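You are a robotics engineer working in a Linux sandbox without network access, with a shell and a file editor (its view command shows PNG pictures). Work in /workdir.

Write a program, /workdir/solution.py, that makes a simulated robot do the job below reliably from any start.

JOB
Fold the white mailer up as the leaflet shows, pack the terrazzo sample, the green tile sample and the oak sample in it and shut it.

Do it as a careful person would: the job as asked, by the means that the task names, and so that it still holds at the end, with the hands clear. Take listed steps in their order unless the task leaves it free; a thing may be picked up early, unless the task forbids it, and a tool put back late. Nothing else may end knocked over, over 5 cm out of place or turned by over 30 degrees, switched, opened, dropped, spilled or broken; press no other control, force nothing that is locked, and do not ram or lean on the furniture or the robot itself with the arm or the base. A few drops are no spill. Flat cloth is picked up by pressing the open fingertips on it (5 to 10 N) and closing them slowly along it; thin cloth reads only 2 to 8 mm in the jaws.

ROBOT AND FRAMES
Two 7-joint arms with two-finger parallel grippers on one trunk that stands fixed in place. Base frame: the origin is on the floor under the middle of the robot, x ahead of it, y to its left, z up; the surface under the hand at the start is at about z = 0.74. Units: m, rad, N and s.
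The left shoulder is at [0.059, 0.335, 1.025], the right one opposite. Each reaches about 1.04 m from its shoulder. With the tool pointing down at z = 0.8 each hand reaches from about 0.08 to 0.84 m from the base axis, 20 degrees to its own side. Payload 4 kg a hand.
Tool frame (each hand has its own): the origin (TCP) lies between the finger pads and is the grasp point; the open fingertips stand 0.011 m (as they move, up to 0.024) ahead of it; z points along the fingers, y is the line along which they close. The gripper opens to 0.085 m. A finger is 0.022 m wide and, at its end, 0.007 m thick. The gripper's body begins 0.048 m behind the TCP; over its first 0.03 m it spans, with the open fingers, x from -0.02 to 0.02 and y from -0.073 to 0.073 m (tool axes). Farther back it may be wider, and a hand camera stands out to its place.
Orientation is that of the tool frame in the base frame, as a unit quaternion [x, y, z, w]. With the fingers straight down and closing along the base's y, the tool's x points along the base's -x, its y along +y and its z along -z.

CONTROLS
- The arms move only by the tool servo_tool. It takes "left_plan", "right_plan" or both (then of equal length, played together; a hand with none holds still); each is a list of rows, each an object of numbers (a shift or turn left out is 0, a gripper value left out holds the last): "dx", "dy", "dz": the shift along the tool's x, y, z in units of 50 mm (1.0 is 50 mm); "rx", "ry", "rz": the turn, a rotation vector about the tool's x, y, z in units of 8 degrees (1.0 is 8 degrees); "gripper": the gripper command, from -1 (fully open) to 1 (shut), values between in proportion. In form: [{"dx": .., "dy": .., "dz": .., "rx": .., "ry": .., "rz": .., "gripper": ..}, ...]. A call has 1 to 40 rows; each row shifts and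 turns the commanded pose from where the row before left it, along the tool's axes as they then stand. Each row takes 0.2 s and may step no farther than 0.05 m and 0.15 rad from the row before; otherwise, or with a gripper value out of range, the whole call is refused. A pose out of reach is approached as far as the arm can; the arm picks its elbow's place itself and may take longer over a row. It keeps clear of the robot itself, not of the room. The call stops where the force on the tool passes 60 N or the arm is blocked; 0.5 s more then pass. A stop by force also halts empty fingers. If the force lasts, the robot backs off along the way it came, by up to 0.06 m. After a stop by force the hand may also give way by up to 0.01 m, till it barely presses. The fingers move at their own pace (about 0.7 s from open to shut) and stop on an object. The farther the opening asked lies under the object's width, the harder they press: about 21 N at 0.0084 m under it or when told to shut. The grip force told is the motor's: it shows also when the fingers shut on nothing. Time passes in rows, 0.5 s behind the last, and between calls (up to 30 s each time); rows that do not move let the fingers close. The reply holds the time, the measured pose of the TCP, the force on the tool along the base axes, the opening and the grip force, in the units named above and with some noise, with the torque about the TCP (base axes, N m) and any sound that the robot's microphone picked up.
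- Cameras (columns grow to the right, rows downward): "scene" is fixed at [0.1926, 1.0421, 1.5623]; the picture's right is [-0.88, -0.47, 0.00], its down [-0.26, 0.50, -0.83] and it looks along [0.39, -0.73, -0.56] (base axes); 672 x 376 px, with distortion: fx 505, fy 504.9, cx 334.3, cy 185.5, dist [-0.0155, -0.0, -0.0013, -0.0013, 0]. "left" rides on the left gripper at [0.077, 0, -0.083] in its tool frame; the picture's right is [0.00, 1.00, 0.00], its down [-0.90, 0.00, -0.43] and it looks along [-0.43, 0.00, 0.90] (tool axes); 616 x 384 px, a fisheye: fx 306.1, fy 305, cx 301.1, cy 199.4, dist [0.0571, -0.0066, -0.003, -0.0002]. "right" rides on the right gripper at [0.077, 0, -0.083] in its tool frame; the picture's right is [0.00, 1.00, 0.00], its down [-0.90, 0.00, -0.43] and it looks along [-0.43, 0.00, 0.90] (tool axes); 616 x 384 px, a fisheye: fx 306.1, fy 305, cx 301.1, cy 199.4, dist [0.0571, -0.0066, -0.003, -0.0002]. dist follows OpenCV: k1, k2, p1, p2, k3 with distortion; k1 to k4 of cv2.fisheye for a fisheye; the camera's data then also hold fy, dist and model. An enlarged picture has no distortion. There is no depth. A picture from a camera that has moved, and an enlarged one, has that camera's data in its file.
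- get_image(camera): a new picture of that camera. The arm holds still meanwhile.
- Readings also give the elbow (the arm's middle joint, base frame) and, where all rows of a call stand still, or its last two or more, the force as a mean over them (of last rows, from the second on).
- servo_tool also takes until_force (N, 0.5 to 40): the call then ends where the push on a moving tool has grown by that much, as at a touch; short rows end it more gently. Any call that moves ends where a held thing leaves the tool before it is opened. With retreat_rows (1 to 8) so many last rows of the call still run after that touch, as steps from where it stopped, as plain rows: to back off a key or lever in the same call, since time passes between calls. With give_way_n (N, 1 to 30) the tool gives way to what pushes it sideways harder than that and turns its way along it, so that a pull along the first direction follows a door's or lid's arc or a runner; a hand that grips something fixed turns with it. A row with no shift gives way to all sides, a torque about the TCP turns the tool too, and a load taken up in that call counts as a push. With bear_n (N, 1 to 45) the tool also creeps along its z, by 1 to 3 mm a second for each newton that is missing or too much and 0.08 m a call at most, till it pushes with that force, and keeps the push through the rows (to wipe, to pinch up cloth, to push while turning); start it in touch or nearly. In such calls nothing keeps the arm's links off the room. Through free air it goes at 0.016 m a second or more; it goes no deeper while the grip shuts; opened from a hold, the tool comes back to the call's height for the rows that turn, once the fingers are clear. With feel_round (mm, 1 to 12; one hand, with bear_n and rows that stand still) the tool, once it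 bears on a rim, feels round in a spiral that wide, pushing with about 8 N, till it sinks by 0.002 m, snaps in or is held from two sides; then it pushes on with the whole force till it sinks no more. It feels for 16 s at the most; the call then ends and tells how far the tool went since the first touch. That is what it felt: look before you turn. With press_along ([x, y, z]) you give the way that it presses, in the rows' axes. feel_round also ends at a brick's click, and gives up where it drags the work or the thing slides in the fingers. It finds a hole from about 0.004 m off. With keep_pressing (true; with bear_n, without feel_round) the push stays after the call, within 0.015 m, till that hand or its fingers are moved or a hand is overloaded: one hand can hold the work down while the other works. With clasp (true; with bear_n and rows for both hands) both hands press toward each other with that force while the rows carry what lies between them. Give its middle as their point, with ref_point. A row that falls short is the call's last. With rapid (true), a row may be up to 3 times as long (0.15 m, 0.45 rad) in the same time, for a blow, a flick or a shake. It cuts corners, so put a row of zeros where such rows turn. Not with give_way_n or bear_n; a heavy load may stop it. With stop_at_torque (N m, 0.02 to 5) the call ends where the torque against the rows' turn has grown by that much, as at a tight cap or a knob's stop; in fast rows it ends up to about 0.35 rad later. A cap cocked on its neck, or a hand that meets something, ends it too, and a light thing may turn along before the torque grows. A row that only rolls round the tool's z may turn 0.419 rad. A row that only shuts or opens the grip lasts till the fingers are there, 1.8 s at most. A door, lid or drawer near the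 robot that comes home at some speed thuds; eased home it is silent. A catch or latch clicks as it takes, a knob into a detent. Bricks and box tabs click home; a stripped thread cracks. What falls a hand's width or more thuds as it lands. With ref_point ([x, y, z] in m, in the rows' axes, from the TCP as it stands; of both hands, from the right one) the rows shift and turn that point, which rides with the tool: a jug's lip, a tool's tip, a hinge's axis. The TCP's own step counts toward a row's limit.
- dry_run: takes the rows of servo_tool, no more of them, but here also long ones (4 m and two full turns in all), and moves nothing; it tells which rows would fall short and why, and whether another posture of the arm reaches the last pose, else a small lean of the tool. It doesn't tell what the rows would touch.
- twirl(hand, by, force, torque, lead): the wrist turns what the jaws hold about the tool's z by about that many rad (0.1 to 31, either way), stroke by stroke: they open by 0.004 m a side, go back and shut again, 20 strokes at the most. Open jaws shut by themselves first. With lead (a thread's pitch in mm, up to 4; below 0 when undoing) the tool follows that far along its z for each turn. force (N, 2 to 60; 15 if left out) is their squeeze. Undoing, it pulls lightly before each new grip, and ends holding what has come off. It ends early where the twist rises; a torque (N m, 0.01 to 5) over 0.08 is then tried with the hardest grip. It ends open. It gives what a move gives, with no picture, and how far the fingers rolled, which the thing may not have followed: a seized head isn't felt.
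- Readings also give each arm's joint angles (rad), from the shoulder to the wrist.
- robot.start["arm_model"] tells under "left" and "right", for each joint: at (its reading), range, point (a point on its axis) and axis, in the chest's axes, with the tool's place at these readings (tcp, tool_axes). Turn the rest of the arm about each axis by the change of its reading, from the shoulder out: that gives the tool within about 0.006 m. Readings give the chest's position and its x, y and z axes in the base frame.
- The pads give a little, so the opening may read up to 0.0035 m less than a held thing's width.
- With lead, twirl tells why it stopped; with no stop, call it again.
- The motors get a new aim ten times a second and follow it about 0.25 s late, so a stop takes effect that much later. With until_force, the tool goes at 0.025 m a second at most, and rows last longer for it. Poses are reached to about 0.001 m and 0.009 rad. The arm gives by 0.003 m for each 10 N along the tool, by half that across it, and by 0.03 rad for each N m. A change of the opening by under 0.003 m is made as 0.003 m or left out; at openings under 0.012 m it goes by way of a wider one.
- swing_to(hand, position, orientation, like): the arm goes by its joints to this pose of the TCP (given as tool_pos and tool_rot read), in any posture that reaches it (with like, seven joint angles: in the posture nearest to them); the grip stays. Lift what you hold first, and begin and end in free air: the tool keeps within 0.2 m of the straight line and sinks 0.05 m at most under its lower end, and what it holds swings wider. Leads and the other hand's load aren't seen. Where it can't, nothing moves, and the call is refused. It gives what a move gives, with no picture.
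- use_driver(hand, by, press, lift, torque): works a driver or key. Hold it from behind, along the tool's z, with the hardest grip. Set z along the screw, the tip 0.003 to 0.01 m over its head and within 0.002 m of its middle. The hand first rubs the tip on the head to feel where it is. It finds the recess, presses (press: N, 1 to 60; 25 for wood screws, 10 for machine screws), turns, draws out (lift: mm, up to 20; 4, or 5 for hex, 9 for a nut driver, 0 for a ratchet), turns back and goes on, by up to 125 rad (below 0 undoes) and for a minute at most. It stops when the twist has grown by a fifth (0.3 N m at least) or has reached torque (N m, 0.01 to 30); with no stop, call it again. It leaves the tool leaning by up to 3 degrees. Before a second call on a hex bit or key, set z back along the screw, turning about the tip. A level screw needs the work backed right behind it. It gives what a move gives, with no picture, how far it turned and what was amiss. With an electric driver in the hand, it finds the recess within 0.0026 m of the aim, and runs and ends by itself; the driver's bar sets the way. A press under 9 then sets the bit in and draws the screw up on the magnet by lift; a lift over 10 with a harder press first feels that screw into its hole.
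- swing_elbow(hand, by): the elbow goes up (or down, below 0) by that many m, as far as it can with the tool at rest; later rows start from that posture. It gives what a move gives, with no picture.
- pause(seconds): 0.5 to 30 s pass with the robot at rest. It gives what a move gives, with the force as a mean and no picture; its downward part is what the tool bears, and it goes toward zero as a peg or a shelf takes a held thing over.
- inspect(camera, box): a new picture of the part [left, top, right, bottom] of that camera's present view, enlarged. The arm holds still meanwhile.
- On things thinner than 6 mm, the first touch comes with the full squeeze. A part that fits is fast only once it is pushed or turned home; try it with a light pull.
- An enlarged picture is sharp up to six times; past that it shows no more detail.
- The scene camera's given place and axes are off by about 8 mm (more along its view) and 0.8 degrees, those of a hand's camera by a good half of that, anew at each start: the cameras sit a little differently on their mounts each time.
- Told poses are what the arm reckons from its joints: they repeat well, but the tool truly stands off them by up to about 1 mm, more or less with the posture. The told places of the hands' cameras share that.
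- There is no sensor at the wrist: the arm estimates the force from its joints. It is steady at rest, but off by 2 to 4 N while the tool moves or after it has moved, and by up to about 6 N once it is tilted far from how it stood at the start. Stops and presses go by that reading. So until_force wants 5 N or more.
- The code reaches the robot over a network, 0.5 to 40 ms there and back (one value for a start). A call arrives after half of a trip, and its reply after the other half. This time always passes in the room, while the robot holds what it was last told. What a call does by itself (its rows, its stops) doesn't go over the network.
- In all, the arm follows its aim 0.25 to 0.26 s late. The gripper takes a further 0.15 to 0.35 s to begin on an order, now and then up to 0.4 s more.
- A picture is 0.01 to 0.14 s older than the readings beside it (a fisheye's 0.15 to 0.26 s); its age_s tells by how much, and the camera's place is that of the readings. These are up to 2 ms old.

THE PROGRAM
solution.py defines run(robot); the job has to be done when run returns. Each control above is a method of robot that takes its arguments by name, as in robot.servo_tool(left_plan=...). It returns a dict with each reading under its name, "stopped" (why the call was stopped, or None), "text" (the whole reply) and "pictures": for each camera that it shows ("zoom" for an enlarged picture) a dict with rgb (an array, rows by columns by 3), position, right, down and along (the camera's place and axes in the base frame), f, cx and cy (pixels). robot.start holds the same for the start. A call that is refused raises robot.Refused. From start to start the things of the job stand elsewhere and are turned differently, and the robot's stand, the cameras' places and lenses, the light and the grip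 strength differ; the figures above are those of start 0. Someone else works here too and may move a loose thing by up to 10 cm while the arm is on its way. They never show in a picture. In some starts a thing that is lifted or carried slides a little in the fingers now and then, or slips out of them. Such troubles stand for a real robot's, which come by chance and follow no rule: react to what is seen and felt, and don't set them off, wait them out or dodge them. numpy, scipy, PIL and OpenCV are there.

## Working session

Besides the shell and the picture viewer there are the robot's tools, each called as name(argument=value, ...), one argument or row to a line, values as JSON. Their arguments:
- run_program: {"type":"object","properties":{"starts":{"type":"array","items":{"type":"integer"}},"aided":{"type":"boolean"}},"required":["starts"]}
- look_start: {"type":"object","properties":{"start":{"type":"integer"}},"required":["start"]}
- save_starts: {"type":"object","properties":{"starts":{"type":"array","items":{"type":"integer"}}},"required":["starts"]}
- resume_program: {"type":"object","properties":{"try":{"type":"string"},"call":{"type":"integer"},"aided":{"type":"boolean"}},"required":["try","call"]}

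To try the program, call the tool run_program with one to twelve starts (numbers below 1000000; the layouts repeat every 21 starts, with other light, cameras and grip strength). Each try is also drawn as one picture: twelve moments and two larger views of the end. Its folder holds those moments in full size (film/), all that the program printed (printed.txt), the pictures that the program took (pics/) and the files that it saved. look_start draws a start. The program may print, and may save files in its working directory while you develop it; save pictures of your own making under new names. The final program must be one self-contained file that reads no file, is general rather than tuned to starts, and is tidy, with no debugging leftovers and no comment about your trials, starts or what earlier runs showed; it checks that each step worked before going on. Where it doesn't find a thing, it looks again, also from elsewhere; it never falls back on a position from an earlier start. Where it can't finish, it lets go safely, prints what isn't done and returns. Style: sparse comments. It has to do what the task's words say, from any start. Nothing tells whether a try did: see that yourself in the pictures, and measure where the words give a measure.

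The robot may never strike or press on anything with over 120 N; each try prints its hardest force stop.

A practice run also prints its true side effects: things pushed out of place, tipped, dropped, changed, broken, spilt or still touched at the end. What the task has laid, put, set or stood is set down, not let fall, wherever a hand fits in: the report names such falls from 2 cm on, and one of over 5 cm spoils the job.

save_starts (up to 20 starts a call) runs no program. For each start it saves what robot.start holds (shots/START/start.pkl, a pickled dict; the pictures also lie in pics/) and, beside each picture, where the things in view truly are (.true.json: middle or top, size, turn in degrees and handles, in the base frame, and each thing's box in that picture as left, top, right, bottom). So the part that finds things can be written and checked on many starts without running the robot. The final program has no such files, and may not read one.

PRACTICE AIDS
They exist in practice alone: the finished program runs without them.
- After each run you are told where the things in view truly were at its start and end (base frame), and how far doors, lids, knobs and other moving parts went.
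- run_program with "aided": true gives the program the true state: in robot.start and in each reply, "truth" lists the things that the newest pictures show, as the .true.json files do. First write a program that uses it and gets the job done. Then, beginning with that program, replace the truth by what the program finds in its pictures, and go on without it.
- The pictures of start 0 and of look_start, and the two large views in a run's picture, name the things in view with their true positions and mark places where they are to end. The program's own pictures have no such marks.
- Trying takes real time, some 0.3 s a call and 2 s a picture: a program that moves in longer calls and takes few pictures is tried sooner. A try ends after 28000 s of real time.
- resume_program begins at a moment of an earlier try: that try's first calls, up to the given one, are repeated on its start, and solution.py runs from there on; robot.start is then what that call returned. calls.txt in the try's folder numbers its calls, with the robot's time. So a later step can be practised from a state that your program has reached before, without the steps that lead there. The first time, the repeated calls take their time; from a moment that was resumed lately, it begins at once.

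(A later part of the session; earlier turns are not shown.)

```bash
cd /workdir; dev/l | grep -v '^   find' | cut -c1-190
```

```text
#631 1290s LOOK 0.53 (482.1 -3.5 -90.7) err [-0.3  0.2  0.2] f=90 b=92 lid=65 tuck=61 fe=90/90 be=90/90 o=90/90 t=92/92 i=88/88 w=85/85 | true: 
#638 1317s bent | r [ 57.6 -38.5 132. ] o3 F[-1 -1 -9] j[-11  29  65] | l [-24.7  64.4  34.5] o0 F[0 0 0] j[-28  65  18]
      T (482.6 -4.6 -90.8) tuck=90 lid=31 tilt 0
#649 1340s LOOK 0.49 (480.6 -5.2 -91.2) err [-0.6 -0.4  0. ] f=90 b=91 lid=50 tuck=69 fe=90/90 be=90/90 o=90/90 t=92/92 i=88/88 w=88/85 | true: 
#652 1354s squeezed | r [ 14.4  -5.7 103. ] o47 F[ 1 -2 -1] j[30 53 26] | l [-27.2  66.4  34.9] o0 F[1 2 0] j[-28  65  18]
      T (483.6 -4.6 -90.8) tuck=118 wL=88 tilt 0
#655 1357s entered | r [ 14.9 -15.3  83.7] o47 F[ 1 -1 -2] j[ 60  31 -14] | l [-27.2  66.2  34.9] o0 F[0 2 0] j[-28  65  18]
      T (483.6 -4.6 -90.8) tuck=115 lid=65 wL=89 tilt 0
#658 1359s opened | r [ 15.2 -30.7  85.9] o71 F[2 3 0] j[28 54 27] | l [-27.2  65.6  34.4] o0 F[ 0  0 -1] j[-28  65  18]
      T (483.2 -4.6 -90.6) tuck=104 lid=72 wL=89 tilt 0
#661 1362s pressed | r [ 15.1 -31.8  69.1] o72 F[1 1 5] j[29 51 26] | l [-27.2  65.6  34.4] o0 F[ 0  0 -1] j[-28  65  18]
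      T (483.2 -4.6 -90.6) lid=92 tuck=88 tilt 0
#675 1391s LOOK 0.66 (483.0 -4.4 -90.4) err [-0.2  0.2  0.2] f=90 b=91 lid=90 tuck=69 fe=90/90 be=90/90 o=90/90 t=92/92 i=88/88 w=88/85 | true: tuck=88
```

```bash
cd /workdir; sed -i "s/^NOTECAMS=.*/NOTECAMS=('scene',)/" dev/dev.py; cat > dev/s <<'P'
#!/bin/bash
# s RUN : short summary of the logs of a run number
for d in /workdir/runs/$1*; do echo "### $d"; grep -E '^(==|Backing|Stopped|NOT DONE|Traceback|The mailer|drag|#[0-9]+ [0-9]+s (LOST|o[0-9]|stack|108|curled))|!!' $d/log.txt | grep -v 'left the tool\|changed by as much as was asked; the commanded pose now lies on the row.s line, as far along as the tool got \[\]' | sed -E 's/\| r \[.*//; s/^#[0-9]+ [0-9]+s //; s/the force on the tool changed.*/touch)/; s/\[ */[/g' | cut -c1-130 | awk '{printf "%s; ", $0} END {print ""}' | sed 's/== //g; s/servo_tool None//g; s/  */ /g; s/ ;/;/g; s/ the / /g'; grep LOOK $d/log.txt | tail -1 | cut -c1-200; done
P
dev/b x0.py 0
```

```text
(no output)
```

run_program(
  starts=[5,6,7],
  aided=true,
)

```text
start 5: the program ran to its end; ended at 1265 s after 591 calls; force stops 0; side effects: none; picture: runs/053_start5/film.png
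truly, at the start (base frame, m): white mailer middle [0.577, -0.106, 0.741], turned 36.0 degrees; terrazzo sample middle [0.767, -0.209, 0.748], turned -9.0 degrees; white mailer inside top [0.575, -0.103, 0.743], turned 36.0 degrees; green tile sample middle [0.689, -0.357, 0.748], turned -161.0 degrees; oak sample middle [0.596, 0.331, 0.748], turned 129.0 degrees; white mailer right lid wing middle [0.564, 0.094, 0.741], turned to 0.0 degrees (shut 90.0, open 0.0); white mailer lid middle [0.477, 0.032, 0.741], turned to -0.0 degrees (shut 90.0, open 0.0); white mailer right back ear middle [0.618, 0.029, 0.741], turned to 0.0 degrees (shut 90.0, open 0.0); white mailer tuck flap middle [0.429, 0.097, 0.741], turned to -0.0 degrees (shut 90.0, open 0.0); white mailer left front ear middle [0.536, -0.241, 0.741], turned to -0.0 degrees (shut 90.0, open 0.0); white mailer back wall middle [0.526, -0.036, 0.741], turned to -0.0 degrees (shut 90.0, open 0.0); white mailer left inner wall middle [0.413, -0.226, 0.741], turned to -0.0 degrees (shut 90.0, open 0.0); white mailer left wall top middle [0.443, -0.204, 0.741], turned to -0.0 degrees (shut 90.0, open 0.0); white mailer left outer wall middle [0.474, -0.181, 0.741], turned to -0.0 degrees (shut 90.0, open 0.0); white mailer right outer wall middle [0.681, -0.031, 0.741], turned to -0.0 degrees (shut 90.0, open 0.0); white mailer left lid wing middle [0.39, -0.032, 0.741], turned to 0.0 degrees (shut 90.0, open 0.0)
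truly, at the end (base frame, m): white mailer left wall top middle [0.471, 0.079, 0.81], turned to 93.2 degrees (shut 90.0, open 0.0); white mailer right wall top middle [0.482, -0.101, 0.81], turned to 93.2 degrees (shut 90.0, open 0.0); white mailer left outer wall middle [0.47, 0.082, 0.776], turned to 89.6 degrees (shut 90.0, open 0.0); white mailer right outer wall middle [0.482, -0.105, 0.776], turned to 89.6 degrees (shut 90.0, open 0.0); white mailer left lid wing middle [0.473, 0.072, 0.783], turned to 88.1 degrees (shut 90.0, open 0.0); white mailer right lid wing middle [0.483, -0.094, 0.783], turned to 88.1 degrees (shut 90.0, open 0.0); white mailer left inner wall middle [0.471, 0.075, 0.776], turned to 87.2 degrees (shut 90.0, open 0.0); white mailer right inner wall middle [0.482, -0.098, 0.776], turned to 87.2 degrees (shut 90.0, open 0.0); white mailer lid middle [0.476, -0.011, 0.808], turned to 91.5 degrees (shut 90.0, open 0.0); white mailer front wall middle [0.424, -0.015, 0.776], turned to 89.3 degrees (shut 90.0, open 0.0); white mailer tuck flap middle [0.427, -0.014, 0.775], turned to 88.1 degrees (shut 90.0, open 0.0); white mailer back wall middle [0.527, -0.008, 0.776], turned to 91.1 degrees (shut 90.0, open 0.0)
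truly, parts that move: white mailer right lid wing turns from 90 (shut) to 0 (open) degrees: 0 at the start, 0 to 93.7 on the way, 88.1 at the end; white mailer lid turns from 90 (shut) to 0 (open) degrees: -0 at the start, -39.1 to 91.5 on the way, 91.5 at the end; white mailer right back ear turns from 90 (shut) to 0 (open) degrees: 0 at the start, -0.9 to 144 on the way, 89.4 at the end; white mailer tuck flap turns from 90 (shut) to 0 (open) degrees: -0 at the start, -3.4 to 118.6 on the way, 88.1 at the end; white mailer left front ear turns from 90 (shut) to 0 (open) degrees: -0 at the start, -29.9 to 147.9 on the way, 89.4 at the end; white mailer back wall turns from 90 (shut) to 0 (open) degrees: -0 at the start, -0 to 102.1 on the way, 91.1 at the end; white mailer left inner wall turns from 90 (shut) to 0 (open) degrees: -0 at the start, -0 to 127.5 on the way, 87.2 at the end; white mailer left wall top turns from 90 (shut) to 0 (open) degrees: -0 at the start, -0.6 to 93.5 on the way, 93.2 at the end

start 6: the program ran to its end; ended at 1072 s after 503 calls; force stops 0; side effects: none; picture: runs/053_start6/film.png
truly, at the start (base frame, m): white mailer middle [0.603, 0.078, 0.741], turned -86.0 degrees; terrazzo sample middle [0.732, -0.317, 0.748], turned 46.0 degrees; white mailer inside top [0.607, 0.079, 0.743], turned -86.0 degrees; green tile sample middle [0.491, -0.307, 0.748], turned 61.0 degrees; oak sample middle [0.738, 0.282, 0.748], turned -71.0 degrees; white mailer right inner wall middle [0.616, -0.124, 0.741], turned to -0.0 degrees (shut 90.0, open 0.0); white mailer right wall top middle [0.614, -0.087, 0.741], turned to -0.0 degrees (shut 90.0, open 0.0); white mailer right front ear middle [0.526, -0.039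, 0.741], turned to -0.0 degrees (shut 90.0, open 0.0); white mailer right outer wall middle [0.611, -0.049, 0.741], turned to -0.0 degrees (shut 90.0, open 0.0); white mailer left front ear middle [0.512, 0.185, 0.741], turned to -0.0 degrees (shut 90.0, open 0.0); white mailer front wall middle [0.518, 0.073, 0.741], turned to 0.0 degrees (shut 90.0, open 0.0); white mailer left outer wall middle [0.595, 0.206, 0.741], turned to -0.0 degrees (shut 90.0, open 0.0); white mailer right back ear middle [0.695, -0.029, 0.741], turned to 0.0 degrees (shut 90.0, open 0.0); white mailer left wall top middle [0.593, 0.244, 0.741], turned to -0.0 degrees (shut 90.0, open 0.0); white mailer left inner wall middle [0.59, 0.281, 0.741], turned to -0.0 degrees (shut 90.0, open 0.0); white mailer left back ear middle [0.68, 0.196, 0.741], turned to 0.0 degrees (shut 90.0, open 0.0)
truly, at the end (base frame, m): white mailer right wall top middle [0.497, -0.1, 0.81], turned to 93.3 degrees (shut 90.0, open 0.0); white mailer left wall top middle [0.488, 0.081, 0.81], turned to 93.2 degrees (shut 90.0, open 0.0); white mailer right outer wall middle [0.497, -0.103, 0.776], turned to 89.6 degrees (shut 90.0, open 0.0); white mailer right lid wing middle [0.499, -0.092, 0.783], turned to 88.1 degrees (shut 90.0, open 0.0); white mailer left outer wall middle [0.488, 0.084, 0.776], turned to 89.6 degrees (shut 90.0, open 0.0); white mailer left lid wing middle [0.491, 0.073, 0.783], turned to 88.1 degrees (shut 90.0, open 0.0); white mailer right inner wall middle [0.497, -0.096, 0.776], turned to 87.1 degrees (shut 90.0, open 0.0); white mailer left inner wall middle [0.489, 0.077, 0.776], turned to 87.1 degrees (shut 90.0, open 0.0); white mailer lid middle [0.493, -0.009, 0.808],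 turned to 91.5 degrees (shut 90.0, open 0.0); white mailer front wall middle [0.441, -0.012, 0.776], turned to 89.3 degrees (shut 90.0, open 0.0); white mailer tuck flap middle [0.444, -0.012, 0.775], turned to 88.1 degrees (shut 90.0, open 0.0); white mailer back wall middle [0.543, -0.007, 0.776], turned to 91.1 degrees (shut 90.0, open 0.0)
truly, parts that move: white mailer right inner wall turns from 90 (shut) to 0 (open) degrees: -0 at the start, -0 to 125.8 on the way, 87.1 at the end; white mailer right wall top turns from 90 (shut) to 0 (open) degrees: -0 at the start, -0.3 to 94.9 on the way, 93.3 at the end; white mailer right front ear turns from 90 (shut) to 0 (open) degrees: -0 at the start, -41 to 144.8 on the way, 89.4 at the end; white mailer right outer wall turns from 90 (shut) to 0 (open) degrees: -0 at the start, -0 to 90.4 on the way, 89.6 at the end; white mailer left front ear turns from 90 (shut) to 0 (open) degrees: -0 at the start, -41 to 144.8 on the way, 89.4 at the end; white mailer front wall turns from 90 (shut) to 0 (open) degrees: 0 at the start, 0 to 150.3 on the way, 89.3 at the end; white mailer left outer wall turns from 90 (shut) to 0 (open) degrees: -0 at the start, -1.6 to 90.4 on the way, 89.6 at the end; white mailer right back ear turns from 90 (shut) to 0 (open) degrees: 0 at the start, -4.4 to 146.2 on the way, 89.4 at the end

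start 7: the program ran to its end; ended at 1078 s after 511 calls; force stops 0; side effects: none; picture: runs/053_start7/film.png
truly, at the start (base frame, m): white mailer middle [0.566, -0.042, 0.741], turned -110.0 degrees; terrazzo sample middle [0.477, -0.421, 0.748], turned 93.0 degrees; white mailer inside top [0.57, -0.043, 0.743], turned -110.0 degrees; green tile sample middle [0.7, -0.388, 0.748], turned -164.0 degrees; oak sample middle [0.86, 0.109, 0.748], turned -140.0 degrees; white mailer left front ear middle [0.524, 0.092, 0.741], turned to -0.0 degrees (shut 90.0, open 0.0); white mailer left outer wall middle [0.608, 0.079, 0.741], turned to -0.0 degrees (shut 90.0, open 0.0); white mailer left wall top middle [0.621, 0.114, 0.741], turned to -0.0 degrees (shut 90.0, open 0.0); white mailer front wall middle [0.485, -0.013, 0.741], turned to 0.0 degrees (shut 90.0, open 0.0); white mailer left inner wall middle [0.633, 0.149, 0.741], turned to -0.0 degrees (shut 90.0, open 0.0); white mailer left back ear middle [0.683, 0.036, 0.741], turned to 0.0 degrees (shut 90.0, open 0.0); white mailer back wall middle [0.647, -0.071, 0.741], turned to -0.0 degrees (shut 90.0, open 0.0); white mailer right front ear middle [0.448, -0.12, 0.741], turned to -0.0 degrees (shut 90.0, open 0.0); white mailer left lid wing middle [0.762, 0.002, 0.741], turned to 0.0 degrees (shut 90.0, open 0.0); white mailer right outer wall middle [0.523, -0.163, 0.741], turned to -0.0 degrees (shut 90.0, open 0.0); white mailer lid middle [0.726, -0.099, 0.741], turned to -0.0 degrees (shut 90.0, open 0.0)
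truly, at the end (base frame, m): white mailer left wall top middle [0.497, 0.081, 0.811], turned to 87.7 degrees (shut 90.0, open 0.0); white mailer right wall top middle [0.488, -0.099, 0.81], turned to 93.3 degrees (shut 90.0, open 0.0); white mailer left outer wall middle [0.497, 0.084, 0.776], turned to 89.6 degrees (shut 90.0, open 0.0); white mailer left lid wing middle [0.499, 0.073, 0.783], turned to 88.5 degrees (shut 90.0, open 0.0); white mailer right outer wall middle [0.488, -0.103, 0.776], turned to 89.6 degrees (shut 90.0, open 0.0); white mailer right lid wing middle [0.49, -0.092, 0.783], turned to 88.1 degrees (shut 90.0, open 0.0); white mailer left inner wall middle [0.497, 0.077, 0.777], turned to 92.3 degrees (shut 90.0, open 0.0); white mailer right inner wall middle [0.488, -0.096, 0.776], turned to 87.1 degrees (shut 90.0, open 0.0); white mailer lid middle [0.493, -0.009, 0.808], turned to 91.5 degrees (shut 90.0, open 0.0); white mailer front wall middle [0.441, -0.007, 0.776], turned to 89.3 degrees (shut 90.0, open 0.0); white mailer tuck flap middle [0.444, -0.007, 0.775], turned to 88.1 degrees (shut 90.0, open 0.0); white mailer back wall middle [0.543, -0.012, 0.776], turned to 91.1 degrees (shut 90.0, open 0.0)
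truly, parts that move: white mailer left front ear turns from 90 (shut) to 0 (open) degrees: -0 at the start, -33 to 146.3 on the way, 89.4 at the end; white mailer left outer wall turns from 90 (shut) to 0 (open) degrees: -0 at the start, -2.3 to 90.4 on the way, 89.6 at the end; white mailer left wall top turns from 90 (shut) to 0 (open) degrees: -0 at the start, -0.4 to 88.7 on the way, 87.7 at the end; white mailer front wall turns from 90 (shut) to 0 (open) degrees: 0 at the start, 0 to 148.4 on the way, 89.3 at the end; white mailer left inner wall turns from 90 (shut) to 0 (open) degrees: -0 at the start, -0 to 127.4 on the way, 92.3 at the end; white mailer left back ear turns from 90 (shut) to 0 (open) degrees: 0 at the start, -9.3 to 141.9 on the way, 89.4 at the end; white mailer back wall turns from 90 (shut) to 0 (open) degrees: -0 at the start, -0 to 95.6 on the way, 91.1 at the end; white mailer right front ear turns from 90 (shut) to 0 (open) degrees: -0 at the start, -33 to 147.2 on the way, 89.4 at the end
```

```bash
cd /workdir; dev/s 053
```

```text
### /workdir/runs/053_start5
find blank; make room; drag terrazzo [768. -212. 740.] [720. -212. 740.]; raise front wall; raise back wall; 108; 108; fold right ears in; fold left ears in; raise right wall; curled; latch right wall; !! call 333 ['heard: click']; o8.5 F32 g5; raise left wall; curled; latch left wall; !! call 397 ['heard: click']; o8.5 F32 g5; lay lid back; pack terrazzo sample; stack 18.9; pack green tile sample; stack 34.8; pack oak sample; stack 50.9; fold wings in; shut lid; The mailer is folded, packed and shut.; 
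#590 1261s LOOK 0.68 (475.4 -11.6 -86.2) err [-0.8 -0.4  0.1] f=90 b=91 lid=92 tuck=51 fe=90/90 be=90/90 o=90/90 t=92/92 i=88/88 w=86/84 | true: wL=88 tuck=88
### /workdir/runs/053_start6
find blank; make room; drag green tile [492. -308. 740.] [492. -392. 740.]; raise front wall; raise back wall; 108; fold right ears in; fold left ears in; raise right wall; curled; latch right wall; o8.5 F32 g4; raise left wall; curled; latch left wall; !! call 301 ['heard: click']; o8.5 F32 g5; lay lid back; pack terrazzo sample; stack 18.7; pack green tile sample; stack 34.9; pack oak sample; stack 50.8; fold wings in; !! call 447 ['left hand out of reach, approached as far as arm can: row 17 (row 17: joint 6, 7 at its end (; Backing off: a move was cut short (out of reach).; !! call 453 ['left hand out of reach, approached as far as arm can: row 1 (row 1: joint 6, 7 at its end (1; shut lid; The mailer is folded, packed and shut.; 
#502 1068s LOOK 0.64 (492.9 -9.9 -86.9) err [ 0.3 -0.5  0.3] f=90 b=91 lid=89 tuck=62 fe=90/90 be=90/90 o=90/90 t=92/92 i=88/88 w=84/84 | true: wR=88 wL=88 tuck=88
### /workdir/runs/053_start7
find blank; make room; drag oak [856. 108. 740.] [720. 232. 740.]; raise front wall; raise back wall; 108; 108; fold right ears in; fold left ears in; raise right wall; curled; latch right wall; o8.5 F32 g4; raise left wall; curled; latch left wall; o8.5 F32 g16; !! call 317 ['heard: click']; o8.5 F40 g16; lay lid back; pack terrazzo sample; stack 19.2; pack green tile sample; stack 35.3; pack oak sample; stack 51.3; fold wings in; shut lid; The mailer is folded, packed and shut.; 
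#510 1074s LOOK 0.66 (492.4 -9.5 -92.8) err [-0.  -0.1 -0.1] f=89 b=92 lid=90 tuck=82 fe=90/90 be=90/90 o=90/90 t=92/92 i=88/88 w=83/86 | true: tL=88 wR=88 iL=92 tuck=88
```

View /workdir/runs/053_start6/film.png

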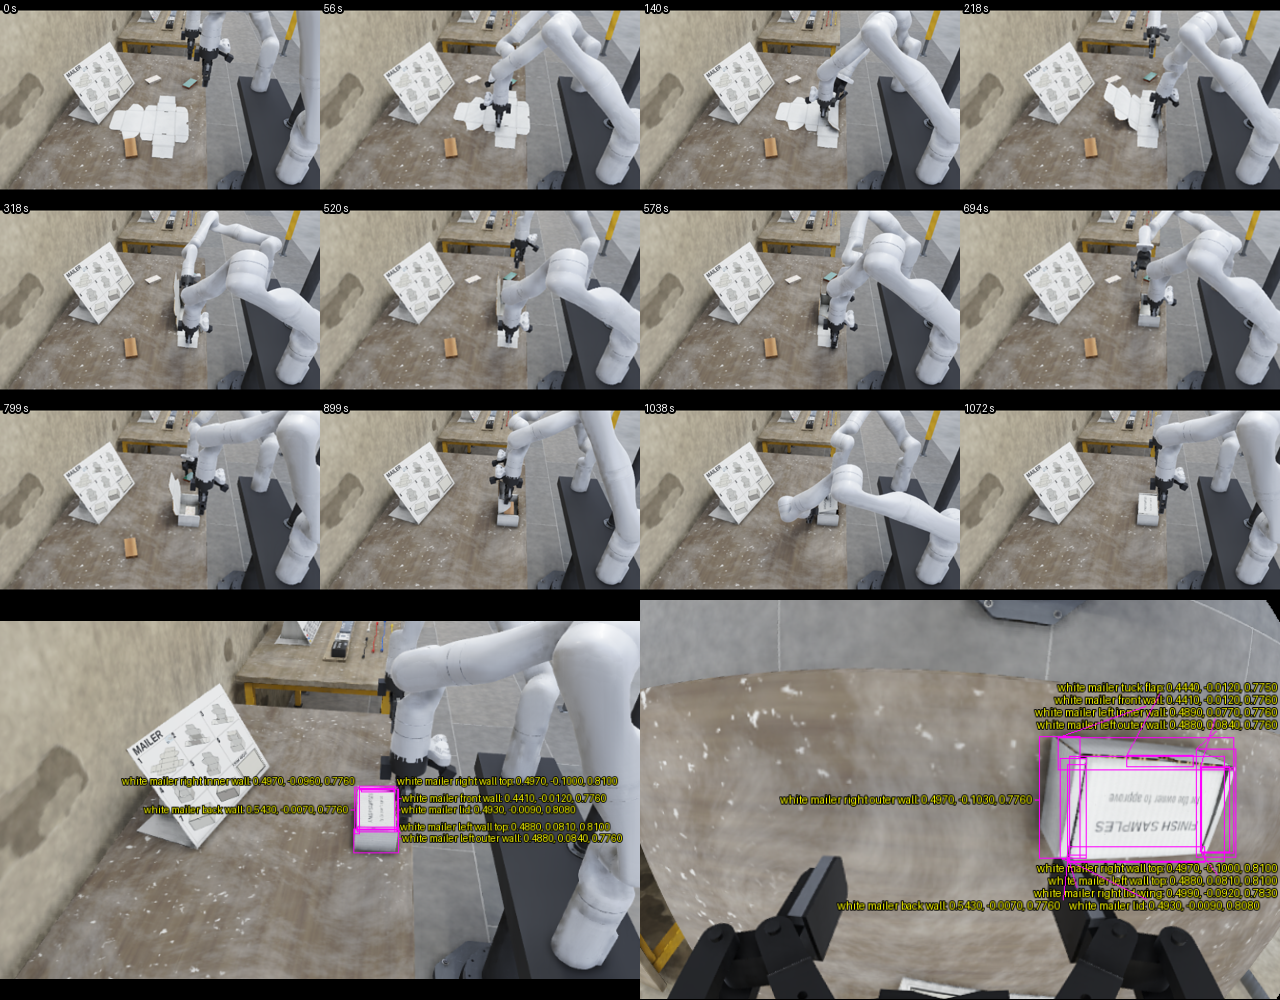

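```bash
cd /workdir; cp -r src tmp/src_053; for s in 5 6 7; do echo "## $s"; grep -v '^   find\|^   sample' runs/053_start$s/log.txt | cut -c1-230 | awk '/raise the back/{p=1} /fold the right ears/{p=0} /fold the wings/{p=1} /shut the lid/{p=0} p' | sed -E 's/fe=90.*i=88\/88//' | grep -v CONFIRM; done
```

```text
## 5
== raise the back wall
#176 400s 108 | r [ 91.2 -34.1 150.9] o85 F[ 0 -1  2] j[ -16   62 -121] | l [-20.6 -23.9   4.2] o0 F[-4 -2 37] j[69 49 76]
      T (474.6 -3.4 -87.2) back=11 tilt 0
#185 418s LOOK 0.73 (474.4 -4.9 -87.1) err [-0.2 -1.3  0.2] f=84 b=12 fe=-13/-12 | true: 
#190 439s 108 | r [ 90.4 -34.4 149.4] o85 F[ 0  2 -1] j[ -14   61 -123] | l [-21.2 -23.7   4.2] o0 F[-3 -1 36] j[69 49 76]
      T (475.0 -3.8 -87.0) wR=7 back=102 lid=9 tilt 0
#199 457s LOOK 0.65 (474.7 -5.0 -87.1) err [-0.3 -1.2 -0.1] f=76 b=52 fe=-13/-12 | true: front=84
#206 478s back | r [ 94.1 -74.3  64.4] o86 F[0 6 8] j[-25  40 -89] | l [-200.7   -0.1    2.1] o0 F[-5 -2 46] j[ 61  41 111]
      T (475.1 -3.8 -87.0) wR=14 beL=-4 lid=15 front=84 tilt 0
#220 506s LOOK 0.86 (473.6 -4.5 -87.0) err [-1.  -0.5  0.3] f=82 b=82 lid=3 fe=-13/-13 be=-1/-1 w=1/0 | true: 
== fold the wings in
#536 1116s wings | r [ 80.5  21.5 133.6] o3 F[1 2 0] j[ 11  51 -41] | l [-79.9  22.1 132.8] o3 F[-1  0 -1] j[  8  51 -45]
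      T (477.8 -6.2 -87.5) wL=94 wR=94 lid=-4 back=91 tilt 1
#538 1124s lowered | r [ 82.7 -16.1  86.2] o3 F[-2  1  0] j[-25 -36 -44] | l [-81.4 -15.2  87.3] o3 F[-1 -1  4] j[ 109   94 -167]
      T (476.2 -6.8 -87.0) wL=91 wR=91 lid=46 back=91 tilt 0
#551 1149s LOOK 0.32 (474.6 -7.7 -86.7) err [-1.6 -1.1  0.3] f=90 b=90 lid=26 tuck=-2  w=87/84 | true: 
## 6
== raise the back wall
#92 203s 108 | r [ 93.  -33.5 152.1] o86 F[ 6 -1  6] j[ -15   61 -125] | l [-20.3 -24.2   4.3] o0 F[-6 -2 36] j[61 41 84]
      T (483.7 0.4 -89.5) front=86 wR=8 back=99 lid=12 tilt 0
#101 222s LOOK 0.67 (484.1 -0.1 -89.2) err [ 0.3 -0.3  0.2] f=77 b=39 fe=-21/-18 | true: front=86
#108 244s back | r [ 93.2 -74.4  64.8] o86 F[0 3 8] j[-27  40 -90] | l [-200.6   -0.1    2.2] o0 F[-7 -2 44] j[ 51  37 124]
      T (483.9 0.1 -89.4) wR=14 beL=-4 lid=14 front=85 beR=-4 tilt 0
#122 274s LOOK 0.84 (483.4 -0.4 -89.0) err [ 0.4 -0.4  0.4] f=83 b=82 lid=3 fe=-19/-19 w=1/-0 | true: 
== fold the wings in
#440 899s wings | r [ 79.8  21.8 133.7] o3 F[0 0 0] j[  7  52 -37] | l [-79.8  20.9 134.3] o3 F[ 1  2 -1] j[  5  52 -41]
      T (491.2 -4.4 -88.2) wR=94 wL=94 lid=-4 back=91 tilt 0
#442 908s lowered | r [ 81.8 -15.1  87.3] o3 F[-2  2  0] j[ 119   94 -162] | l [-81.7 -15.5  87.7] o3 F[ 2 -1  3] j[-57 -40 -12]
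      T (490.8 -4.4 -88.7) wR=90 wL=91 lid=45 back=91 tilt 0
   !! call 447 servo_tool None ['left hand out of reach, approached as far as the arm can: row 17 (row 17: joint 6, 7 at its end (1 is at the shoulder); short by 0.003 m and 0.122 rad)']
Backing off: a move was cut short (out of reach).
   !! call 453 servo_tool None ['left hand out of reach, approached as far as the arm can: row 1 (row 1: joint 6, 7 at its end (1 is at the shoulder); short by 0.015 m and 0.0 rad)']
#463 961s LOOK 0.37 (490.9 -5.0 -88.1) err [-0.3 -0.6  0.6] f=90 b=91 lid=25 tuck=-2  w=85/83 | true: 
## 7
== raise the back wall
#92 217s 108 | r [ 91.2 -34.8 149.4] o85 F[-1  1  0] j[ -18   62 -125] | l [-20.7 -23.1   4.3] o0 F[-5 -3 38] j[69 48 84]
      T (489.2 -1.0 -92.4)  tilt 0
#101 235s LOOK 0.67 (487.9 -1.0 -92.2) err [-1.3 -0.   0.2] f=86 b=2 lid=2 tuck=1 fe=-14/-15 be=-1/-1 | true: 
#106 256s 108 | r [ 91.8 -33.  150.3] o85 F[2 1 1] j[ -18   62 -125] | l [-21.  -22.1   4.4] o0 F[-5 -2 38] j[69 48 84]
      T (488.6 -1.3 -92.7) wR=7 back=96 lid=20 tilt 0
#115 274s LOOK 0.66 (487.8 -1.4 -92.6) err [-1. -0. -0.] f=76 b=51 lid=3 tuck=2 fe=-15/-14 be=-1/-1 w=-1/-1 | true: front=86 lid=9
#122 295s back | r [ 93.7 -73.1  65.3] o86 F[ 0  4 12] j[-29  39 -93] | l [-200.2    0.     2.4] o0 F[-5 -5 47] j[ 57  46 124]
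      T (488.4 -1.4 -92.7) wR=14 lid=16 front=85 tilt 0
#136 323s LOOK 0.85 (487.0 -1.3 -92.5) err [-1.   0.1  0.1] f=83 b=82 lid=10 fe=-15/-14 be=-1/-2 | true: 
== fold the wings in
#456 932s wings | r [ 79.7  21.9 134.5] o3 F[1 3 0] j[  5  52 -40] | l [-80.   22.9 134.2] o3 F[-2 -1  0] j[  7  53 -37]
      T (495.6 -4.0 -93.4) wR=93 wL=94 tL=88 lid=-4 iL=91 back=91 tilt 0
#458 941s lowered | r [ 80.7 -15.6  88.5] o3 F[1 3 4] j[ 112   90 -165] | l [-82.2 -14.2  87.9] o3 F[ 0 -2  2] j[-42 -41 -21]
      T (494.6 -4.0 -93.4) wR=91 wL=91 tL=88 iL=92 lid=46 back=91 tilt 0
#471 965s LOOK 0.34 (493.3 -4.3 -93.3) err [-1.1 -0.3  0.1] f=89 b=91 lid=25 tuck=-2  w=85/85 | true: tL=88
```

```bash
cd /workdir && ls && wc -l src/* && cat dev/b
```

```text
__pycache__
dev
pics
runs
shots
solution.py
src
start0
tmp
  185 src/a_core.py
  127 src/b_rig.py
  350 src/c_eyes.py
  122 src/d_plan.py
  156 src/e_moves.py
  306 src/f_steps.py
  236 src/g_job.py
 1482 total
#!/bin/bash
# b [exp.py] [CALL0] : build solution.py (with dev harness + experiment if given)
cd /workdir
python3 - "$@" <<'P'
import sys,glob
s='\n'.join(open(f).read() for f in sorted(glob.glob('src/*.py')))
if len(sys.argv)>1:
    s+='\nCALL0=%s\n'%(sys.argv[2] if len(sys.argv)>2 else 0)+open('dev/dev.py').read()+open('dev/common.py').read()+open('dev/'+sys.argv[1]).read()
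    if len(sys.argv)>3:
        import pickle,numpy as np
        f=open(glob.glob('runs/%s*/looks.pkl'%sys.argv[3])[0],'rb'); R=[]
        try:
            while True: R.append(pickle.load(f))
        except EOFError: pass
        r=[r for r in R if r['call']<=int(sys.argv[2])][-1]
        def plain(x): return {k:plain(v) for k,v in x.items()} if isinstance(x,dict) else None if x is None else np.round(np.float64(x),3).tolist()
        s+='\nSTATE=%r\n'%{k:plain(r[k]) for k in ('est','angles','edge','mounts','white','places','stack') if k in r}
else: s=''.join(l for l in s.splitlines(True) if not l.rstrip().endswith('#dev'))
open('solution.py','w').write(s); compile(s,'solution.py','exec')
P
```

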